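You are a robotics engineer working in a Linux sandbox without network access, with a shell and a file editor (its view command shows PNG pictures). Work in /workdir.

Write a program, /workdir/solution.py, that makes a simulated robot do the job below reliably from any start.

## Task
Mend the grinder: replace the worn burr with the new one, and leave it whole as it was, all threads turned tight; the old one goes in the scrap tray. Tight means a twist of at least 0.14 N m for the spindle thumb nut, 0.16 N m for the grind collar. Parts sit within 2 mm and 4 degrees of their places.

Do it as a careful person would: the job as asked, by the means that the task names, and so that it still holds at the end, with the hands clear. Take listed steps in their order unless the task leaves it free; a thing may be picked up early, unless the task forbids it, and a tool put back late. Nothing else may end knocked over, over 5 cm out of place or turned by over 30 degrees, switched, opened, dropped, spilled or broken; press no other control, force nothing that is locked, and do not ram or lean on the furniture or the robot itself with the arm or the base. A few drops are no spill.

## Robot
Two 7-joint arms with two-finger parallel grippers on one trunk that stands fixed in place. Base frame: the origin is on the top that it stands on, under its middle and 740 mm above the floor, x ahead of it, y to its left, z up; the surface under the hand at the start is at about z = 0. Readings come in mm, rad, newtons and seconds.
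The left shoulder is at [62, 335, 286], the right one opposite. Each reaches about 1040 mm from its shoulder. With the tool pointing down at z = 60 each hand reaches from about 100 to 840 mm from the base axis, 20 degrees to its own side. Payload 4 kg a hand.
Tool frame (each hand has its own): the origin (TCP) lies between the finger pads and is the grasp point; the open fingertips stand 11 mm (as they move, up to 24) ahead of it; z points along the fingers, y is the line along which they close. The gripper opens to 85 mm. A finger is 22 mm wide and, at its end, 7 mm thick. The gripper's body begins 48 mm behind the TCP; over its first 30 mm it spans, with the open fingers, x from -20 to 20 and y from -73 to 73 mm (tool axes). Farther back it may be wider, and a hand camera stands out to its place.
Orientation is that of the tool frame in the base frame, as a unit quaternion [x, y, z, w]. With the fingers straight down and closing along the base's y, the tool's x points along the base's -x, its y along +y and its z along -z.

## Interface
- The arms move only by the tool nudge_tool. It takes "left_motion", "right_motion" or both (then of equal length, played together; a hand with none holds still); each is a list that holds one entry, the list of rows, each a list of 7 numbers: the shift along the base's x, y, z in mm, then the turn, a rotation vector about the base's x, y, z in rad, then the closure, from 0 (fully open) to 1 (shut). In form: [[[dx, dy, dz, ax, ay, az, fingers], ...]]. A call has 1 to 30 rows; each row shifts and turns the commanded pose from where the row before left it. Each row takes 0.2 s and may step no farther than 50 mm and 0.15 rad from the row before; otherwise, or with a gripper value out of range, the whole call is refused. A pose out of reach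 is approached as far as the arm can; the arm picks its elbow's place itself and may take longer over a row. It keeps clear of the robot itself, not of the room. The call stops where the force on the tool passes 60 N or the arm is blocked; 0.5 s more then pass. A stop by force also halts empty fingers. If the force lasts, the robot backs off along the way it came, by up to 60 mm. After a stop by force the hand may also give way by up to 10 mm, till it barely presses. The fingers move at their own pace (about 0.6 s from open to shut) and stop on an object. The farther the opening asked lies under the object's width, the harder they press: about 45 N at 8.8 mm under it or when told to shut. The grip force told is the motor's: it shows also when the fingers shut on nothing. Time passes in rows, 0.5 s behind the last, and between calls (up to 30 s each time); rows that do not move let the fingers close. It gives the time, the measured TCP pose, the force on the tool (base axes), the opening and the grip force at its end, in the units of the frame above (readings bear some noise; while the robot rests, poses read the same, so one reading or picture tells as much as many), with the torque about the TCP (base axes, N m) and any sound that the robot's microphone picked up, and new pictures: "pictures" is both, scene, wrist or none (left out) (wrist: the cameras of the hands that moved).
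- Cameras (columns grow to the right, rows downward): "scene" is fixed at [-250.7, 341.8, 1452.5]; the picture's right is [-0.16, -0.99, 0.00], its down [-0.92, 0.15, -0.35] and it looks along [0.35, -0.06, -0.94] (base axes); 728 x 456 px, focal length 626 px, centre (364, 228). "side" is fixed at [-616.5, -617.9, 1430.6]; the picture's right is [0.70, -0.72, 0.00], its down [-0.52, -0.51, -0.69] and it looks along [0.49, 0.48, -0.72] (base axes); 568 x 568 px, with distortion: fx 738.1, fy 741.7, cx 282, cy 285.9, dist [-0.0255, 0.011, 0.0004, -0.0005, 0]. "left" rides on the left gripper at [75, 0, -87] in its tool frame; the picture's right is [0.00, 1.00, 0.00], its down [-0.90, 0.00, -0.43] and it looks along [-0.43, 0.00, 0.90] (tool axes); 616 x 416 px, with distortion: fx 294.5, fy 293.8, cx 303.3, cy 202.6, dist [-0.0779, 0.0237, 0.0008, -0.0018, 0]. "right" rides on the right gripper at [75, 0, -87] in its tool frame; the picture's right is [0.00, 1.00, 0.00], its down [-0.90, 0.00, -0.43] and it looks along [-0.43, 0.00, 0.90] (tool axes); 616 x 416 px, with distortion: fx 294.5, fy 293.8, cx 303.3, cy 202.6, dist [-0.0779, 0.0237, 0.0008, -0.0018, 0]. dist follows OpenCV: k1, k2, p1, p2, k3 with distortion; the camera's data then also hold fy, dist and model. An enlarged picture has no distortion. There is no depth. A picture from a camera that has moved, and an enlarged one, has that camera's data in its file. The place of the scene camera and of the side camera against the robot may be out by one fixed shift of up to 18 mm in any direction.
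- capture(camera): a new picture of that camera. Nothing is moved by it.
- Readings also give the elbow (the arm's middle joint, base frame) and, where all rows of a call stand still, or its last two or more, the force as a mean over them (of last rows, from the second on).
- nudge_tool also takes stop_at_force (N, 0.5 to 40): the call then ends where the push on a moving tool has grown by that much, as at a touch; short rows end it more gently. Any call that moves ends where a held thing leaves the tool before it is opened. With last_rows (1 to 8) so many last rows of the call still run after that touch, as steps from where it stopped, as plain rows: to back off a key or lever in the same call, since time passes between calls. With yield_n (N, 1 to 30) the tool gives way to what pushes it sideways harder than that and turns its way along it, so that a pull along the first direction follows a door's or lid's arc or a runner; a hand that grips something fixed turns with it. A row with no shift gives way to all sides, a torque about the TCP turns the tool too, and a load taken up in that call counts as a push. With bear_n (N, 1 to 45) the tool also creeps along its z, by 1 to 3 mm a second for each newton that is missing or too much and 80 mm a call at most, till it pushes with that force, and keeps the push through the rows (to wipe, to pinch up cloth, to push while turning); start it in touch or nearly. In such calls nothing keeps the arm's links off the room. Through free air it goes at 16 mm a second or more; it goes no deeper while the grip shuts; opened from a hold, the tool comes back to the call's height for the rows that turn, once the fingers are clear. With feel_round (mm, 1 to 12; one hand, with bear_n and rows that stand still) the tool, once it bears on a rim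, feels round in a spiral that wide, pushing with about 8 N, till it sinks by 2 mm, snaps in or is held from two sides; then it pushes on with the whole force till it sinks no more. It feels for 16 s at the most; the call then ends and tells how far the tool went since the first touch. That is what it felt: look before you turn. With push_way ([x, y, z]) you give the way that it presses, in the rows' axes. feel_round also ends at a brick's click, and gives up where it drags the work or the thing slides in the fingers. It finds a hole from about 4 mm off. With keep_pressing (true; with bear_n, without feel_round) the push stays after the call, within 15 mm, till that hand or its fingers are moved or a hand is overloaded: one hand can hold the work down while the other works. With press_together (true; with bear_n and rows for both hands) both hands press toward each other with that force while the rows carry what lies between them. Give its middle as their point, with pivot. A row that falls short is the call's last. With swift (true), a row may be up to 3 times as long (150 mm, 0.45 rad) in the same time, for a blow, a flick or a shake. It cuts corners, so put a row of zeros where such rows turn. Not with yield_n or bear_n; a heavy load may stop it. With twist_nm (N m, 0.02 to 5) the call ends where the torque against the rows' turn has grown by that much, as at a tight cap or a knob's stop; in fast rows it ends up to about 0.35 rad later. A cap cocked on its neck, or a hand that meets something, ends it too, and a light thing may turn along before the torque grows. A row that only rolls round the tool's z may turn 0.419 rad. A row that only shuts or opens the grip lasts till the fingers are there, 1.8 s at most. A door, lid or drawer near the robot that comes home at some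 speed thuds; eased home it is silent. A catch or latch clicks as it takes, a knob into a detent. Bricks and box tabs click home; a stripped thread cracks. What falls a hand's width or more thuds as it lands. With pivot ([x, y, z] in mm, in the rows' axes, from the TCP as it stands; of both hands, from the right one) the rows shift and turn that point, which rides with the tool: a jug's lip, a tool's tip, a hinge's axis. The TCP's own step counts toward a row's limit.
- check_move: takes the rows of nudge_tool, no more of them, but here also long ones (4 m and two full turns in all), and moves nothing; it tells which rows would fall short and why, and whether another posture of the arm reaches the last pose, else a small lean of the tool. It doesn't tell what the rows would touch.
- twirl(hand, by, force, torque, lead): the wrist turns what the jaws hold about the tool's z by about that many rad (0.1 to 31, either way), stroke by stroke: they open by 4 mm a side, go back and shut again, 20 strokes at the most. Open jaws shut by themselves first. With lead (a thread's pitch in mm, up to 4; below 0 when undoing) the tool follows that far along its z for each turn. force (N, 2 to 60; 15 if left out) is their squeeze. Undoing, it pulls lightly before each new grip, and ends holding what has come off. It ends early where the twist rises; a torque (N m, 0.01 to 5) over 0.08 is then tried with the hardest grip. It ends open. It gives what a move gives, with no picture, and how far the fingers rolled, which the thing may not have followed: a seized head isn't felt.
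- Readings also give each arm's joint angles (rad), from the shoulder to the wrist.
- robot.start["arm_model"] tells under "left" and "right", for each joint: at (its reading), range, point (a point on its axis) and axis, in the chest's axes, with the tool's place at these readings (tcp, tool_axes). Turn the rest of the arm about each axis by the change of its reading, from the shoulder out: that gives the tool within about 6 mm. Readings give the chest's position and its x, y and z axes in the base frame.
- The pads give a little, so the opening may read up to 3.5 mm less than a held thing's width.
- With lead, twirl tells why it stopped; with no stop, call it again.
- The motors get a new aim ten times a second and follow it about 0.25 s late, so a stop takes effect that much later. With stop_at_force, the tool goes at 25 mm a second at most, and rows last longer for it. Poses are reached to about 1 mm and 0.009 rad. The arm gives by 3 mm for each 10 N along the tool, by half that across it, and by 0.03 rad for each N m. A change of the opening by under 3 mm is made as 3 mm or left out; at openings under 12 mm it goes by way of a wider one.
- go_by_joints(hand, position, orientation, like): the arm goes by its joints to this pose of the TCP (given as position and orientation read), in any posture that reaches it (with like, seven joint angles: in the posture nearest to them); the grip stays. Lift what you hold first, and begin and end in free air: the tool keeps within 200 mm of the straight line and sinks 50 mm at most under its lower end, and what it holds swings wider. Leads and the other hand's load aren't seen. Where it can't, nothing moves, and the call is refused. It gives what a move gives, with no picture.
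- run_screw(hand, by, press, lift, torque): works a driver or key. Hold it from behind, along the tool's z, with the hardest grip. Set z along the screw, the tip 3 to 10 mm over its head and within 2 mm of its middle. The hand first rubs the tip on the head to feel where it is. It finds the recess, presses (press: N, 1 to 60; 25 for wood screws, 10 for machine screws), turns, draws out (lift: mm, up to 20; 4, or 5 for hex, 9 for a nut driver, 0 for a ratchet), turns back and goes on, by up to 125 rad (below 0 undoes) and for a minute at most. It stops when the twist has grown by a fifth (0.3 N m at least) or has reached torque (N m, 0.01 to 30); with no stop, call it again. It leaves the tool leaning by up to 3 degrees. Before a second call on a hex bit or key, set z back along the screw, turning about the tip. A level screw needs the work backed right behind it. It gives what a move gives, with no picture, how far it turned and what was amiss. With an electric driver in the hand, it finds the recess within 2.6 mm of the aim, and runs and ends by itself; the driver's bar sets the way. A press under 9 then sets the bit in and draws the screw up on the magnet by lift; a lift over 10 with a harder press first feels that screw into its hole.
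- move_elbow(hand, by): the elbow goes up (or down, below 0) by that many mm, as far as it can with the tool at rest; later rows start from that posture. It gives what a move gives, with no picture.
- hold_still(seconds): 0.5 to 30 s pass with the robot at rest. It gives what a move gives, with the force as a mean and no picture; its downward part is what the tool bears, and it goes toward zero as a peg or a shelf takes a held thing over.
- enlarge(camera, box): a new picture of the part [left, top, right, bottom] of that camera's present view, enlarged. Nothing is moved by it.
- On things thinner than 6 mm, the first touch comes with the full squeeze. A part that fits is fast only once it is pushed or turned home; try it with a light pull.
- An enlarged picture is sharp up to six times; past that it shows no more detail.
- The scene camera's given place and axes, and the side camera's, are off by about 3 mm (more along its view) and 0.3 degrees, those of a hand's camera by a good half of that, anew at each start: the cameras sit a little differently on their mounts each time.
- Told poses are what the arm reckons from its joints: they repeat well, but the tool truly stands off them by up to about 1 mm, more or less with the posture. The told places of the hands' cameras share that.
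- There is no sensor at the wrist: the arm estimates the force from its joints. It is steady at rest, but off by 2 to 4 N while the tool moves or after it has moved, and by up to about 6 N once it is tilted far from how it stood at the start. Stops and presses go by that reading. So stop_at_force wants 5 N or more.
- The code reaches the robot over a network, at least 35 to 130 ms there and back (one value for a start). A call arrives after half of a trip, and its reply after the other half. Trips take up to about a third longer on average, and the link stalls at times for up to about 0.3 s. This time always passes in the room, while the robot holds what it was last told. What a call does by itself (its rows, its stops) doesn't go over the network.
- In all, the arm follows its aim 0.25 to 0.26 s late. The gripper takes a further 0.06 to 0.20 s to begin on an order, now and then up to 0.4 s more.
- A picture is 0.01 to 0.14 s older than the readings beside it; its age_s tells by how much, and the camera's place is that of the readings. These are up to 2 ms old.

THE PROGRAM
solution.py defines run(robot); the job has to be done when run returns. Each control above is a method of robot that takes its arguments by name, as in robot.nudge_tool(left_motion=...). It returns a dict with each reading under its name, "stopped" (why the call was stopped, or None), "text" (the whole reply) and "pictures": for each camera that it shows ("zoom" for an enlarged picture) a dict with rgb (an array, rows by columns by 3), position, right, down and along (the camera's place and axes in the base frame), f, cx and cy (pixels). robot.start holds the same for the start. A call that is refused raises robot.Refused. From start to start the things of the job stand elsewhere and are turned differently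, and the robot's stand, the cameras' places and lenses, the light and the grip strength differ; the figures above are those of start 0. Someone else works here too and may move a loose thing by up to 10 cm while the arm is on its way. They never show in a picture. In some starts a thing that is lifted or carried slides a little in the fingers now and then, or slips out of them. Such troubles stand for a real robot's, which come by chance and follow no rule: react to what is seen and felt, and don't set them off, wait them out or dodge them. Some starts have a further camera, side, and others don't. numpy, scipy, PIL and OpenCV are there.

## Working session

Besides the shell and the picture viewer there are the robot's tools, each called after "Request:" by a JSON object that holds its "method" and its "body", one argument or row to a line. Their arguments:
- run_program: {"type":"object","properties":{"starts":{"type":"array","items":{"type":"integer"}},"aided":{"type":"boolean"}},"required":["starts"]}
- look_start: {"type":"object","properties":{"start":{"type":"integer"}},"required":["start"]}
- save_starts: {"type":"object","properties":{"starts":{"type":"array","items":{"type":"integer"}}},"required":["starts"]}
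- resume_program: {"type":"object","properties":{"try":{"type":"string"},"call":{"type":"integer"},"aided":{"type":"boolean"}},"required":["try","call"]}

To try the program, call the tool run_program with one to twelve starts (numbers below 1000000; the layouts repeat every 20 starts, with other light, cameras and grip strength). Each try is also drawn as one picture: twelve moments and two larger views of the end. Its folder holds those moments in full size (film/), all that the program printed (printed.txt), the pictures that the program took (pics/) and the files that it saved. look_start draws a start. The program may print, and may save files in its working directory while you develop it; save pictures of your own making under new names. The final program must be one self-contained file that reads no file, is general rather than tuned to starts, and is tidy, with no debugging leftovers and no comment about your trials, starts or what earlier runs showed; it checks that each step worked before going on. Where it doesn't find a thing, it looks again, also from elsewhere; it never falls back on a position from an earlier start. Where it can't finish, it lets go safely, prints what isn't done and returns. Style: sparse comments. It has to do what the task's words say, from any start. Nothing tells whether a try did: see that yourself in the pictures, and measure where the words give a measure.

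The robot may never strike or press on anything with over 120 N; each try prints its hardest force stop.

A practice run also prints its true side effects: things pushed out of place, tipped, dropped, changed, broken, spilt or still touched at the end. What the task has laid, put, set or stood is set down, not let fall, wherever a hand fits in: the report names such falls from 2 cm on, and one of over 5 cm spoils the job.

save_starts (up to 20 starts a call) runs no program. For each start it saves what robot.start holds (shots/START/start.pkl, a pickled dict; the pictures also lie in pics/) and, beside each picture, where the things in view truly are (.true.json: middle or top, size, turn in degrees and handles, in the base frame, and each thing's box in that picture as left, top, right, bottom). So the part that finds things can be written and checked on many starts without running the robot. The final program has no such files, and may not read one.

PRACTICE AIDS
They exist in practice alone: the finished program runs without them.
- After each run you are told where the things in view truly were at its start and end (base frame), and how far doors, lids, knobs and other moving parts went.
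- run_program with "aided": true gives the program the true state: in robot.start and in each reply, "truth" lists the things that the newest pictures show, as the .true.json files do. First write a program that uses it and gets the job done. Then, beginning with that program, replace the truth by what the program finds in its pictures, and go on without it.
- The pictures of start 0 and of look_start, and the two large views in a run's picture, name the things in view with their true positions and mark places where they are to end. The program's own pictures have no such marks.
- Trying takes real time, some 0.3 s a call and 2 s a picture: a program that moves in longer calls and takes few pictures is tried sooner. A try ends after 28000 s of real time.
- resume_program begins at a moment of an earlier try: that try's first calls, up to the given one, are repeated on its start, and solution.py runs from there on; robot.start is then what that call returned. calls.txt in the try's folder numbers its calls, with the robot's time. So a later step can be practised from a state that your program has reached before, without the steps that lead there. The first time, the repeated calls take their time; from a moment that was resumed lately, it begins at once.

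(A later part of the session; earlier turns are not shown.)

View /workdir/v/m.png

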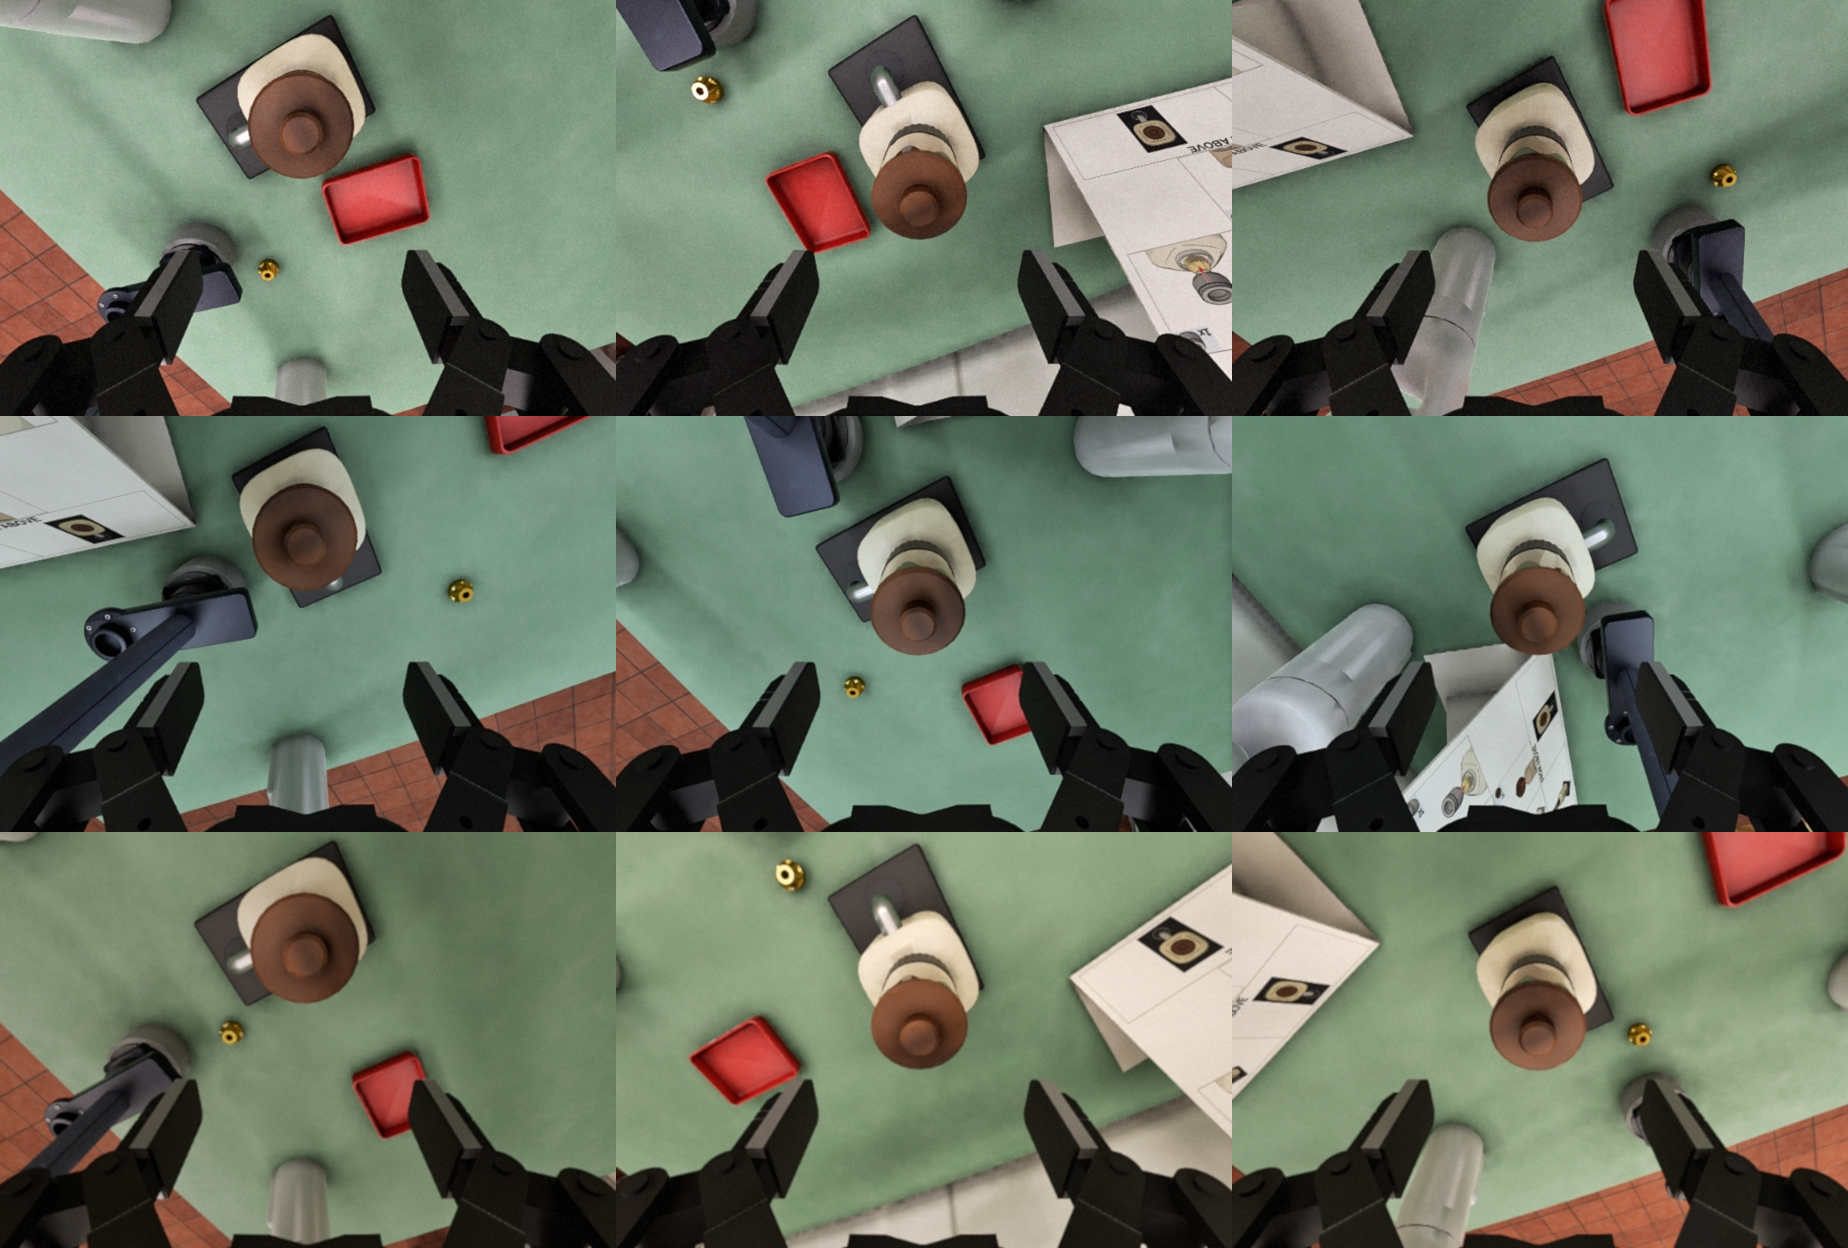

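```bash
cd /workdir; cat > dev/util.py <<'E'
import json,glob,cv2,numpy as np
def load(f):
    f=f[:-4] if f.endswith('.png') else f
    p={k:(np.array(v) if isinstance(v,list) else v) for k,v in json.load(open(f+'.json')).items()}
    p['rgb']=cv2.imread(f+'.png')[...,::-1].copy()
    return p
def pic(run,name): return load(glob.glob('/workdir/runs/%s*/pics/%s*.png'%(run,name))[0])
def ray(p,u,v):
    K=np.array([[p['f'],0,p['cx']],[0,p.get('fy',p['f']),p['cy']],[0,0,1]])
    x,y=cv2.undistortPoints(np.array([[[u,v]]],float),K,p.get('dist',np.zeros(5)))[0,0]
    d=p['along']+x*p['right']+y*p['down']; return p['position'],d/np.linalg.norm(d)
def tri(rs):
    A=sum(np.eye(3)-np.outer(d,d) for o,d in rs); b=sum((np.eye(3)-np.outer(d,d))@o for o,d in rs)
    return np.linalg.solve(A,b).round(1)
E
python3 - <<'E'
import sys; sys.path.insert(0,'dev')
from util import *
a,b,c=[pic('015_start32',n) for n in ('005','009','013')]
print(tri([ray(a,247,173),ray(b,224,93),ray(c,376,200)]), tri([ray(a,258,220),ray(b,165,100),ray(c,419,196)]))
print('rear disc',tri([ray(a,105,224),ray(c,387,314)]))
print('pole foot',tri([ray(a,180,208),ray(c,412,262)]))
a=pic('015_start20','005'); b=pic('015_start20','009'); c=pic('015_start20','013')
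print('burr',tri([ray(a,268,273),ray(b,89,89),ray(c,493,177)]))
s=pic('015_start20','000_scene'); t=pic('015_start20','000_side')
print('pole top',tri([ray(s,652,340),ray(t,189,245)]), 'foot',tri([ray(s,510,325),ray(t,277,425)]),'head',tri([ray(s,680,285),ray(t,205,170)]))
print(json.load(open('runs/015_start20/pics/006_zoom.json')), json.load(open('runs/015_start20/pics/005_right.json')))
E
```

```text
[76.  22.4 95.5] [ 71.9 -29.1  96.3]
rear disc [-56.6  19.  136.3]
pole foot [-22.5 -15.8  77.4]
burr [ 86.4 -56.1  17.4]
pole top [-45.4  -7.6 462. ] foot [112.1 -27.3 -98.2] head [ -6.2  36.9 636.4]
{'position': [221.3, 203.4, 375.9], 'right': [0.958, -0.287, -0.0025], 'down': [-0.2582, -0.8653, 0.4296], 'along': [-0.1255, -0.4109, -0.903], 'f': 1104.0, 'cx': 308.2, 'cy': 505.8, 'age_s': 0.026} {'position': [221.4, 203.4, 375.9], 'right': [0.9579, -0.2873, -0.0026], 'down': [-0.2584, -0.8652, 0.4296], 'along': [-0.1257, -0.4108, -0.903], 'f': 294.5, 'cx': 303.3, 'cy': 202.6, 'fy': 293.8, 'dist': [-0.0779, 0.0237, 0.0008, -0.0018, 0], 'model': 'radial', 'age_s': 0.032}
```

```bash
cd /workdir
python3 - <<'E'
import sys; sys.path.insert(0,'dev')
from util import *
def project(p,P):
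    d=P-p['position']; z=d@p['along']; x=d@p['right']/z; y=d@p['down']/z
    return np.stack([p['cx']+p['f']*x,p['cy']+p['f']*y],-1)
L=[('015_start20','006',(212,174,213),36),('004','029',(294,134,207),36),('005','048',(294,134,157),36),('008','095',(294,134,150),30),
('008','116',(294,134,163),15),('012','210',(410,-60,15),15),('011','236',(226,-18,22),20),('011','214',(294,134,148),20),('011','223',(294,134,127),30),('012','237',(294,134,158),15)]
out=[]
for run,n,c,h in L:
    p=pic(run,n); g=np.linspace(-h,h,360); X,Y=np.meshgrid(g,g)
    uv=project(p,np.stack([X+c[0],-Y+c[1],0*X+c[2]],-1)).astype(np.float32)
    im=cv2.remap(p['rgb'],uv[...,0],uv[...,1],1)
    for t in range(-h//5*5+5,h,5):
        u=int((t+h)/2/h*359); cv2.line(im,(u,176),(u,184),(0,255,255),1); cv2.line(im,(176,u),(184,u),(0,255,255),1)
    out.append(im)
cv2.imwrite('v/m.png',np.vstack([np.hstack(out[:5]),np.hstack(out[5:])])[...,::-1])
E
```

```text
(no output)
```

View /workdir/v/m.png

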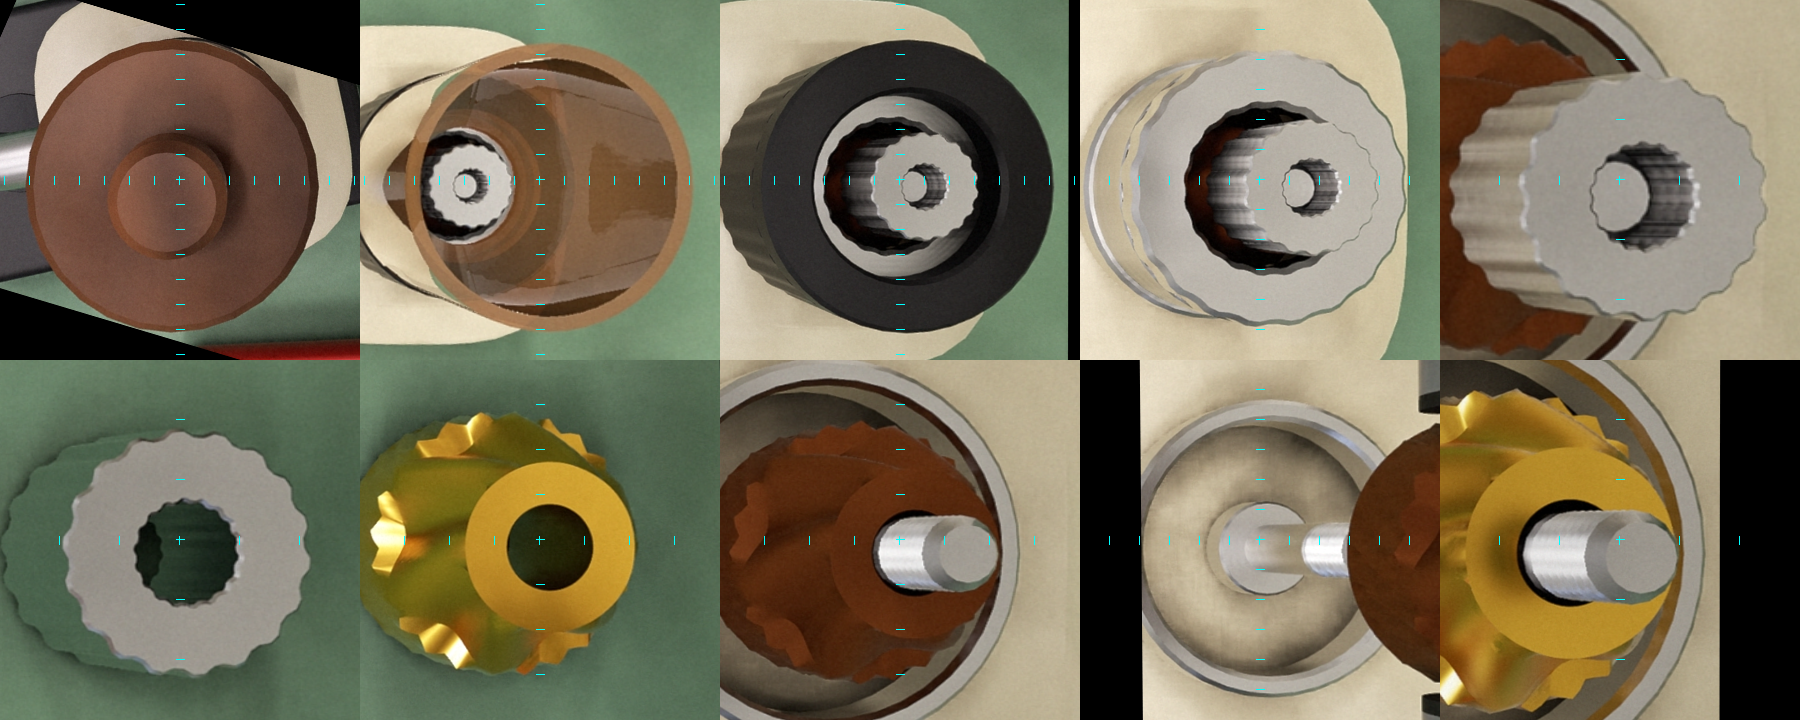

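```bash
cd /workdir; cat > dev/vis0.py <<'E'
import cv2
import numpy as np
from scipy.optimize import least_squares
from scipy.spatial.transform import Rotation

UP = np.array([0.0, 0.0, 1.0])

def unit(v):
    return v / np.linalg.norm(v, axis=-1, keepdims=True)

def plane_axes(normal):
    a = unit(np.cross([0.0, 1.0, 0.0] if abs(normal[1]) < 0.9 else [0.0, 0.0, 1.0], normal))
    return a, np.cross(normal, a)

class View:
    def __init__(self, picture, shift=0.0):
        self.rgb = np.ascontiguousarray(picture["rgb"])
        self.origin = np.array(picture["position"], float) + shift
        self.axes = np.array([picture["right"], picture["down"], picture["along"]], float)
        self.f = np.array([picture["f"], picture.get("fy", picture["f"])], float)
        self.c = np.array([picture["cx"], picture["cy"]], float) - 0.5
        self.dist = np.array(picture.get("dist", np.zeros(5)), float)
        self._edges = None

    def project(self, points):
        d = (np.asarray(points, float) - self.origin) @ self.axes.T
        xy = np.clip(d[..., :2] / np.maximum(d[..., 2:], 1e-3), -2, 2)
        x, y = xy[..., 0], xy[..., 1]
        k1, k2, p1, p2, k3 = self.dist
        r2 = x * x + y * y
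        k = 1 + r2 * (k1 + r2 * (k2 + r2 * k3))
        bent = [x * k + 2 * p1 * x * y + p2 * (r2 + 2 * x * x), y * k + p1 * (r2 + 2 * y * y) + 2 * p2 * x * y]
        return np.stack(bent, -1) * self.f + self.c

    def rays(self, pixels):
        xy = (np.asarray(pixels, float).reshape(-1, 1, 2) - self.c) / self.f
        xy = cv2.undistortPoints(xy, np.eye(3), self.dist)[:, 0]
        return np.c_[xy, np.ones(len(xy))] @ self.axes

    def hit(self, rays, point, normal=UP):
        return self.origin + rays * ((point - self.origin) @ normal / (rays @ normal))[:, None]

    def edges(self):
        if self._edges is None:
            img = cv2.GaussianBlur(np.sqrt(self.rgb.astype(np.float32) + 8), (0, 0), 1.0 if self.dist.any() else 1.5)
            gx, gy = (cv2.Sobel(img, cv2.CV_32F, i, 1 - i) / 8 for i in (1, 0))
            a, b = (gx * gx - gy * gy).sum(2), 2 * (gx * gy).sum(2)
            size = np.sqrt(((gx * gx + gy * gy).sum(2) + np.hypot(a, b)) / 2)
            v, u = np.nonzero(size > max(4 * np.percentile(size, 30), 0.06))
            angle = np.arctan2(b[v, u], a[v, u]) / 2
            across = np.c_[np.cos(angle), np.sin(angle)]
            uv, mid = np.c_[u, v].astype(float), size[v, u]
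            low, high = (pick(size, uv + s * across) for s in (-1, 1))
            top = (mid > low) & (mid >= high)
            uv = (uv + across * (0.5 * (low - high) / np.minimum(low + high - 2 * mid, -1e-9))[:, None])[top]
            self._edges = self.rays(uv), self.rays(uv + across[top, ::-1] * [-1, 1])
        return self._edges

from scipy.ndimage import map_coordinates
def pick(image, uv):
    return map_coordinates(image, [uv[..., 1], uv[..., 0]], order=1, mode="constant")

def circle_peaks(view, centre, radii, reach, count=3, normal=UP):
    a, b = plane_axes(normal)
    cell = max(0.4, 0.6 * np.linalg.norm(centre - view.origin) / view.f[0])
    half = int((reach + max(radii)) / cell) + 5
    first, second = (view.hit(r, centre, normal) - centre for r in view.edges())
    step = (second - first) @ np.c_[a, b]
    ij = np.rint(first @ np.c_[a, b] / cell).astype(int) + half
    inside = ((ij >= 0) & (ij <= 2 * half)).all(1)
    angle = 2 * np.arctan2(step[:, 0], -step[:, 1])
    n = int(max(radii) / cell) + 4
    i, j = np.mgrid[-n:n + 1, -n:n + 1] * cell
    ring = sum(np.exp(-0.5 * ((np.hypot(i, j) - r) / (1.4 * cell)) ** 2) / (2 * np.pi * r) for r in radii) / len(radii)
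    score = 0
    for wave in (np.cos, np.sin):
        votes = np.zeros((2 * half + 1,) * 2, np.float32)
        np.add.at(votes, tuple(ij[inside].T), (np.linalg.norm(step, axis=1) * wave(angle))[inside])
        score = score + cv2.filter2D(votes, -1, ring * wave(2 * np.arctan2(j, i)), borderType=cv2.BORDER_CONSTANT)
    i, j = np.mgrid[-half:half + 1, -half:half + 1] * cell
    score[np.hypot(i, j) > reach] = 0
    peaks = []
    for _ in range(count):
        k = np.unravel_index(score.argmax(), score.shape)
        if score[k] < 0.15:
            break
        peaks.append((centre + i[k] * a + j[k] * b, score[k]))
        score[np.hypot(i - i[k], j - j[k]) < 3 + 2 * cell] = 0
    return peaks

def fit_face(view, centre, radii, normal=UP, tilt_axis=None, free=False):
    first, second = view.edges()
    radii = np.array(radii)
    fine = max(0.45, np.linalg.norm(centre - view.origin) / view.f[0])
    near = np.linalg.norm(view.hit(first, centre, normal) - centre, axis=1) < radii.max() * 1.3 + 3
    first, second = first[near], second[near]
    a, b = plane_axes(normal)
    def pose(x):
        c = centre + x[0] * a + x[1] * b
        c = c + (view.origin - c) * x[2] / ((view.origin - c) @ normal)
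        return c, normal if tilt_axis is None else Rotation.from_rotvec(tilt_axis * x[3] / 30).apply(normal)
    def misfit(x, rays, target):
        c, n = pose(x)
        return np.r_[np.linalg.norm(view.hit(rays, c, n) - c, axis=1) - target, 0.05 * x[2:]]
    x = np.zeros(4)
    for window in fine * np.array([3, 2.2, 1.6, 1.2, 1.2]):
        c, n = pose(x)
        d = view.hit(first, c, n) - c
        which = np.abs(np.linalg.norm(d, axis=1)[:, None] - radii).argmin(1)
        tangent = np.abs((unit(d) * unit(view.hit(second, c, n) - c - d)).sum(1)) < 0.65
        use = tangent & (np.abs(np.linalg.norm(d, axis=1) - radii[which]) < window)
        if use.sum() < 15:
            return centre, normal, 0.0
        x = least_squares(misfit, x, args=(first[use], radii[which[use]]), loss="cauchy", f_scale=window / 2).x
    sector = (np.arctan2(d @ b, d @ a) / np.pi * 18 % 36).astype(int)
    support = len(set(zip(which[use], sector[use]))) / 36 / len(radii)
    c, n = pose(x)
    fit_face.info = [np.median((np.linalg.norm(view.hit(first, c, n) - c, axis=1))[use & (which == k)]).round(2) for k in range(len(radii))]
    return c, n, support
E
python3 - <<'E'
import sys; sys.path.insert(0,'dev')
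from util import *
from vis0 import *
import time
np.set_printoptions(suppress=True,precision=2)
L=[('015_start20','006',(212,174,213),36),('015_start27','006',(275,60,213),36),('015_start24','006',(343,28,213),36),('004','029',(294,134,207),36),('005','048',(294,134,157),36),('008','095',(294,134,150),30),
('008','116',(294,134,163),15),('012','210',(410,-60,15),15),('011','236',(226,-18,22),20),('011','223',(294,134,127),30),('012','237',(294,134,158),15),('012','237',(294,134,148),15)]
R=[(27.7,29.3),(27.7,29.3),(27.7,29.3),(29,26),(29,18.7),(22.5,14.2),(10,4.3),(10,4.3),(9.4,4.75),(24,21.3),(2.6,),(9.4,4.75)]
import matplotlib
E
python3 - <<'E'
import sys; sys.path.insert(0,'dev')
from util import *
from vis0 import *
import time
np.set_printoptions(suppress=True,precision=2)
L=[('015_start20','006',(212,174,213),36),('015_start27','006',(275,60,213),36),('015_start24','006',(343,28,213),36),('004','029',(294,134,207),36),('005','048',(294,134,157),36),('008','095',(294,134,150),30),
('008','116',(294,134,163),15),('012','210',(410,-60,15),15),('011','236',(226,-18,22),20),('011','223',(294,134,127),30),('012','237',(294,134,158),15),('012','237',(294,134,148),15)]
R=[(27.7,29.3),(27.7,29.3),(27.7,29.3),(29,26),(29,18.7),(22.5,14.2),(10,4.3),(10,4.3),(9.4,4.75),(24,21.3),(2.6,),(9.4,4.75)]
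out=[]
for (run,n,c,h),r in zip(L,R):
    t=time.time(); v=View(pic(run,n)); c=np.array(c,float)
    pk=circle_peaks(v,c,r,10)
    c2,nn,s=fit_face(v,pk[0][0],r)
    print(run,n,[round(float(p[1]),2) for p in pk],c2-c,round(s,2),fit_face.info,round(time.time()-t,2))
    d=v.hit(v.edges()[0],c2)-c2
    im=np.zeros((200,360,3),np.uint8)
    rr=np.linalg.norm(d,axis=1); an=np.degrees(np.arctan2(d[:,1],d[:,0]))%360
    lo=min(r)-3; hi=max(r)+3
    for k in r: im[int((k-lo)/(hi-lo)*200)]=(0,0,160)
    ok=(rr>lo)&(rr<hi); im[((rr[ok]-lo)/(hi-lo)*199).astype(int),an[ok].astype(int)%360]=255
    cv2.putText(im,str(r),(3,100),0,.5,(0,255,255),1)
    out.append(cv2.copyMakeBorder(im,2,2,2,2,0,value=(0,255,0)))
cv2.imwrite('v/m.png',np.vstack([np.hstack(out[i:i+4]) for i in (0,4,8)]))
E
```

```text
015_start20 006 [1.03, 0.36, 0.29] [-1.57 -1.49 -0.12] 1.0 [np.float64(27.69), np.float64(29.31)] 0.09
015_start27 006 [0.76, 0.27, 0.25] [1.96 1.25 2.35] 0.92 [np.float64(27.73), np.float64(29.28)] 0.07
015_start24 006 [0.87, 0.29, 0.26] [1.41 0.5  1.58] 0.93 [np.float64(27.7), np.float64(29.3)] 0.07
004 029 [0.94, 0.51, 0.48] [ 2.21 -1.41 -0.75] 1.0 [np.float64(29.04), np.float64(25.95)] 0.07
005 048 [1.13, 0.43, 0.4] [ 0.76 -1.22  1.54] 1.0 [np.float64(29.03), np.float64(18.59)] 0.07
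008 095 [1.12, 0.58, 0.46] [ 0.13 -1.31  2.93] 0.89 [np.float64(22.49), np.float64(14.1)] 0.08
008 116 [0.99, 0.32, 0.24] [ 1.33 -1.31  1.28] 1.0 [np.float64(9.99), np.float64(4.27)] 0.06
012 210 [0.95, 0.66, 0.34] [ 0.13 -1.07  1.  ] 1.0 [np.float64(10.0), np.float64(4.29)] 0.05
011 236 [1.12, 0.25, 0.24] [ 0.4  -0.71  1.64] 1.0 [np.float64(9.4), np.float64(4.75)] 0.06
011 223 [0.85, 0.59, 0.57] [ 0.53 -0.87  3.54] 0.78 [np.float64(24.01), np.float64(21.29)] 0.08
012 237 [1.13, 1.09, 0.75] [-27.4   -0.7   42.24] 0.86 [np.float64(2.53)] 0.06
012 237 [1.08, 0.61, 0.49] [ 0.38 -1.15  1.81] 0.89 [np.float64(9.39), np.float64(4.74)] 0.07Traceback (most recent call last):
  File "<stdin>", line 9, in <module>
ModuleNotFoundError: No module named 'matplotlib'
```

View /workdir/v/m.png

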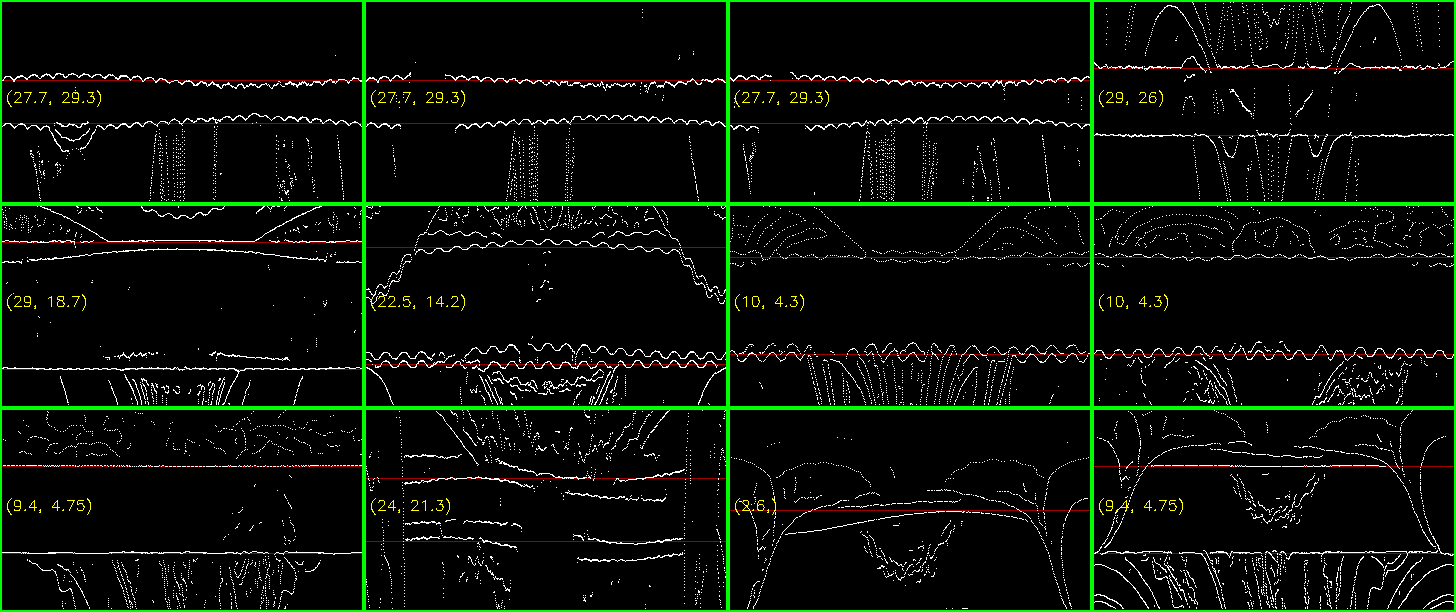

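```bash
cd /workdir; python3 - <<'E'
import sys; sys.path.insert(0,'dev')
from util import *
from vis0 import *
import pickle
np.set_printoptions(suppress=True,precision=2,linewidth=200)
def col(v,P,r=1):
    u,w=np.rint(v.project(P)).astype(int)
    if not (r<=u<v.rgb.shape[1]-r and r<=w<v.rgb.shape[0]-r): return None
    return np.median(v.rgb[w-r:w+r+1,u-r:u+r+1].reshape(-1,3),0)
def lc(c): return np.log((c[[0,2]]+4)/(c[1]+4))
for s in range(0,20):
    d=pickle.load(open(f'shots/{s}/start.pkl','rb'))
    T={}
    for f in glob.glob(f'shots/{s}/pics/*.true.json'):
        for t in json.load(open(f))['things']: T[t['name']]=t
    for cam in ('scene','right'):
        v=View(d['pictures'][cam]); im=cv2.GaussianBlur(v.rgb,(0,0),1).astype(float)+4
        g=(im[...,1]>1.1*im[...,0])&(im[...,1]>1.05*im[...,2])&(im[...,1]>50)
        ref=np.median(im[g],0); ch=np.log(im[g][:,[0,2]]/im[g][:,1:2]); m=np.median(ch,0)
        o=f'{s} {cam} tab {ref} {m} spread {np.percentile(np.linalg.norm(ch-m,axis=1),[50,90,98])}'
        if cam=='scene':
            for n,P in (('lid',T['timber hopper lid']['centre']),('tray',T['decaf scrap']['top'] if 'decaf scrap' in T else None)):
                if P is not None:
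                    c=col(v,P,4); o+=f' {n} {lc(c)-m} {c[1]/ref[1]:.2f}'
        if cam=='scene' or s%3==0: print(o)
for run,n,P in (('015_start20','006',(212,154,213)),('015_start27','006',(275,40,213)),('004','029',(294,161.5-1.4,207)),('005','048',(294,157,157)),('008','095',(294,152,150)),('012','210',(410,-53.5,15)),('011','236',(226,-11.5,22)),('011','214',(294,140.5,148)),('012','237',(294,140,148)),('008','116',(325,134,118))):
    c=col(View(pic(run,n)),P,3); print(run,n,c,lc(c))
E
```

```text
0 scene tab [123. 145. 112.] [-0.16 -0.25] spread [0.02 0.04 0.07] lid [ 0.63 -0.1 ] 0.32 tray [1.43 0.13] 0.32
0 right tab [118. 141. 108.] [-0.18 -0.26] spread [0.02 0.05 0.09]
1 scene tab [135. 162. 131.] [-0.18 -0.21] spread [0.03 0.08 0.21] lid [ 0.65 -0.15] 0.35 tray [1.42 0.08] 0.34
2 scene tab [119. 140. 110.] [-0.16 -0.24] spread [0.02 0.05 0.06] lid [ 0.64 -0.1 ] 0.39 tray [1.06 0.15] 0.56
3 scene tab [113. 138. 110.] [-0.19 -0.22] spread [0.03 0.05 0.07] lid [ 0.63 -0.15] 0.40 tray [1.35 0.12] 0.38
3 right tab [105. 132. 107.] [-0.22 -0.21] spread [0.01 0.04 0.08]
4 scene tab [145. 180. 152.] [-0.21 -0.17] spread [0.03 0.06 0.08] lid [ 0.62 -0.18] 0.37 tray [1.25 0.12] 0.42
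5 scene tab [111. 133. 106.] [-0.18 -0.22] spread [0.01 0.04 0.05] lid [ 0.7  -0.17] 0.37 tray [1.54 0.11] 0.34
6 scene tab [109. 136. 109.] [-0.21 -0.21] spread [0.02 0.04 0.06] lid [ 0.65 -0.14] 0.41 tray [1.53 0.1 ] 0.32
6 right tab [126. 159. 133.] [-0.23 -0.17] spread [0.02 0.04 0.06]
7 scene tab [128. 157. 131.] [-0.2  -0.18] spread [0.02 0.05 0.08] lid [ 0.68 -0.2 ] 0.36 tray [1.45 0.1 ] 0.33
8 scene tab [129. 161. 138.] [-0.22 -0.15] spread [0.03 0.06 0.09] lid [ 0.63 -0.15] 0.46 tray [1.49 0.08] 0.32
9 scene tab [142. 169. 127.] [-0.17 -0.29] spread [0.01 0.03 0.05] lid [ 0.65 -0.13] 0.36 tray [1.42 0.12] 0.40
9 right tab [116. 138. 101.] [-0.17 -0.31] spread [0.02 0.03 0.05]
10 scene tab [110. 132. 101.] [-0.18 -0.26] spread [0.02 0.04 0.06] lid [ 0.66 -0.16] 0.39 tray [1.54 0.09] 0.31
11 scene tab [144. 164. 137.] [-0.13 -0.18] spread [0.03 0.06 0.09] lid [ 0.62 -0.2 ] 0.46 tray [1.31 0.05] 0.34
12 scene tab [132. 154. 121.] [-0.15 -0.24] spread [0.02 0.04 0.06] lid [ 0.64 -0.16] 0.43 tray [1.39 0.09] 0.34
12 right tab [145. 175. 148.] [-0.19 -0.17] spread [0.02 0.05 0.07]
13 scene tab [113. 134. 104.] [-0.16 -0.24] spread [0.02 0.05 0.07] lid [ 0.66 -0.19] 0.29 tray [1.48 0.14] 0.34
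14 scene tab [117. 137. 107.] [-0.15 -0.24] spread [0.02 0.04 0.06] lid [ 0.67 -0.21] 0.34 tray [1.48 0.12] 0.35
15 scene tab [130. 159. 126.] [-0.2  -0.23] spread [0.02 0.04 0.06] lid [ 0.68 -0.19] 0.38 tray [1.52 0.09] 0.32
15 right tab [117. 147. 114.] [-0.22 -0.25] spread [0.02 0.04 0.08]
16 scene tab [121. 150. 123.] [-0.21 -0.19] spread [0.03 0.05 0.09] lid [ 0.65 -0.17] 0.37 tray [1.47 0.09] 0.32
17 scene tab [115. 148. 124.] [-0.25 -0.17] spread [0.02 0.05 0.12] lid [ 0.65 -0.15] 0.30 tray [1.48 0.09] 0.32
18 scene tab [ 98. 132. 110.] [-0.3  -0.18] spread [0.02 0.05 0.14] lid [ 0.69 -0.16] 0.29 tray [1.5  0.13] 0.35
18 right tab [117. 157. 134.] [-0.29 -0.15] spread [0.02 0.05 0.08]
19 scene tab [112. 140. 114.] [-0.22 -0.2 ] spread [0.02 0.04 0.06] lid [ 0.69 -0.18] 0.31 tray [1.37 0.13] 0.41
015_start20 006 [109.  73.  57.] [ 0.38 -0.23]
015_start27 006 [108.  68.  47.] [ 0.44 -0.34]
004 029 [167. 127.  88.] [ 0.27 -0.35]
005 048 [37. 35. 35.] [0.05 0.  ]
008 095 [188. 182. 172.] [ 0.03 -0.06]
012 210 [150. 145. 137.] [ 0.03 -0.06]
011 236 [206. 159.  48.] [ 0.25 -1.14]
011 214 [98. 47. 17.] [ 0.69 -0.89]
012 237 [182. 140.  41.] [ 0.26 -1.16]
008 116 [152. 148. 143.] [ 0.03 -0.03]
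```

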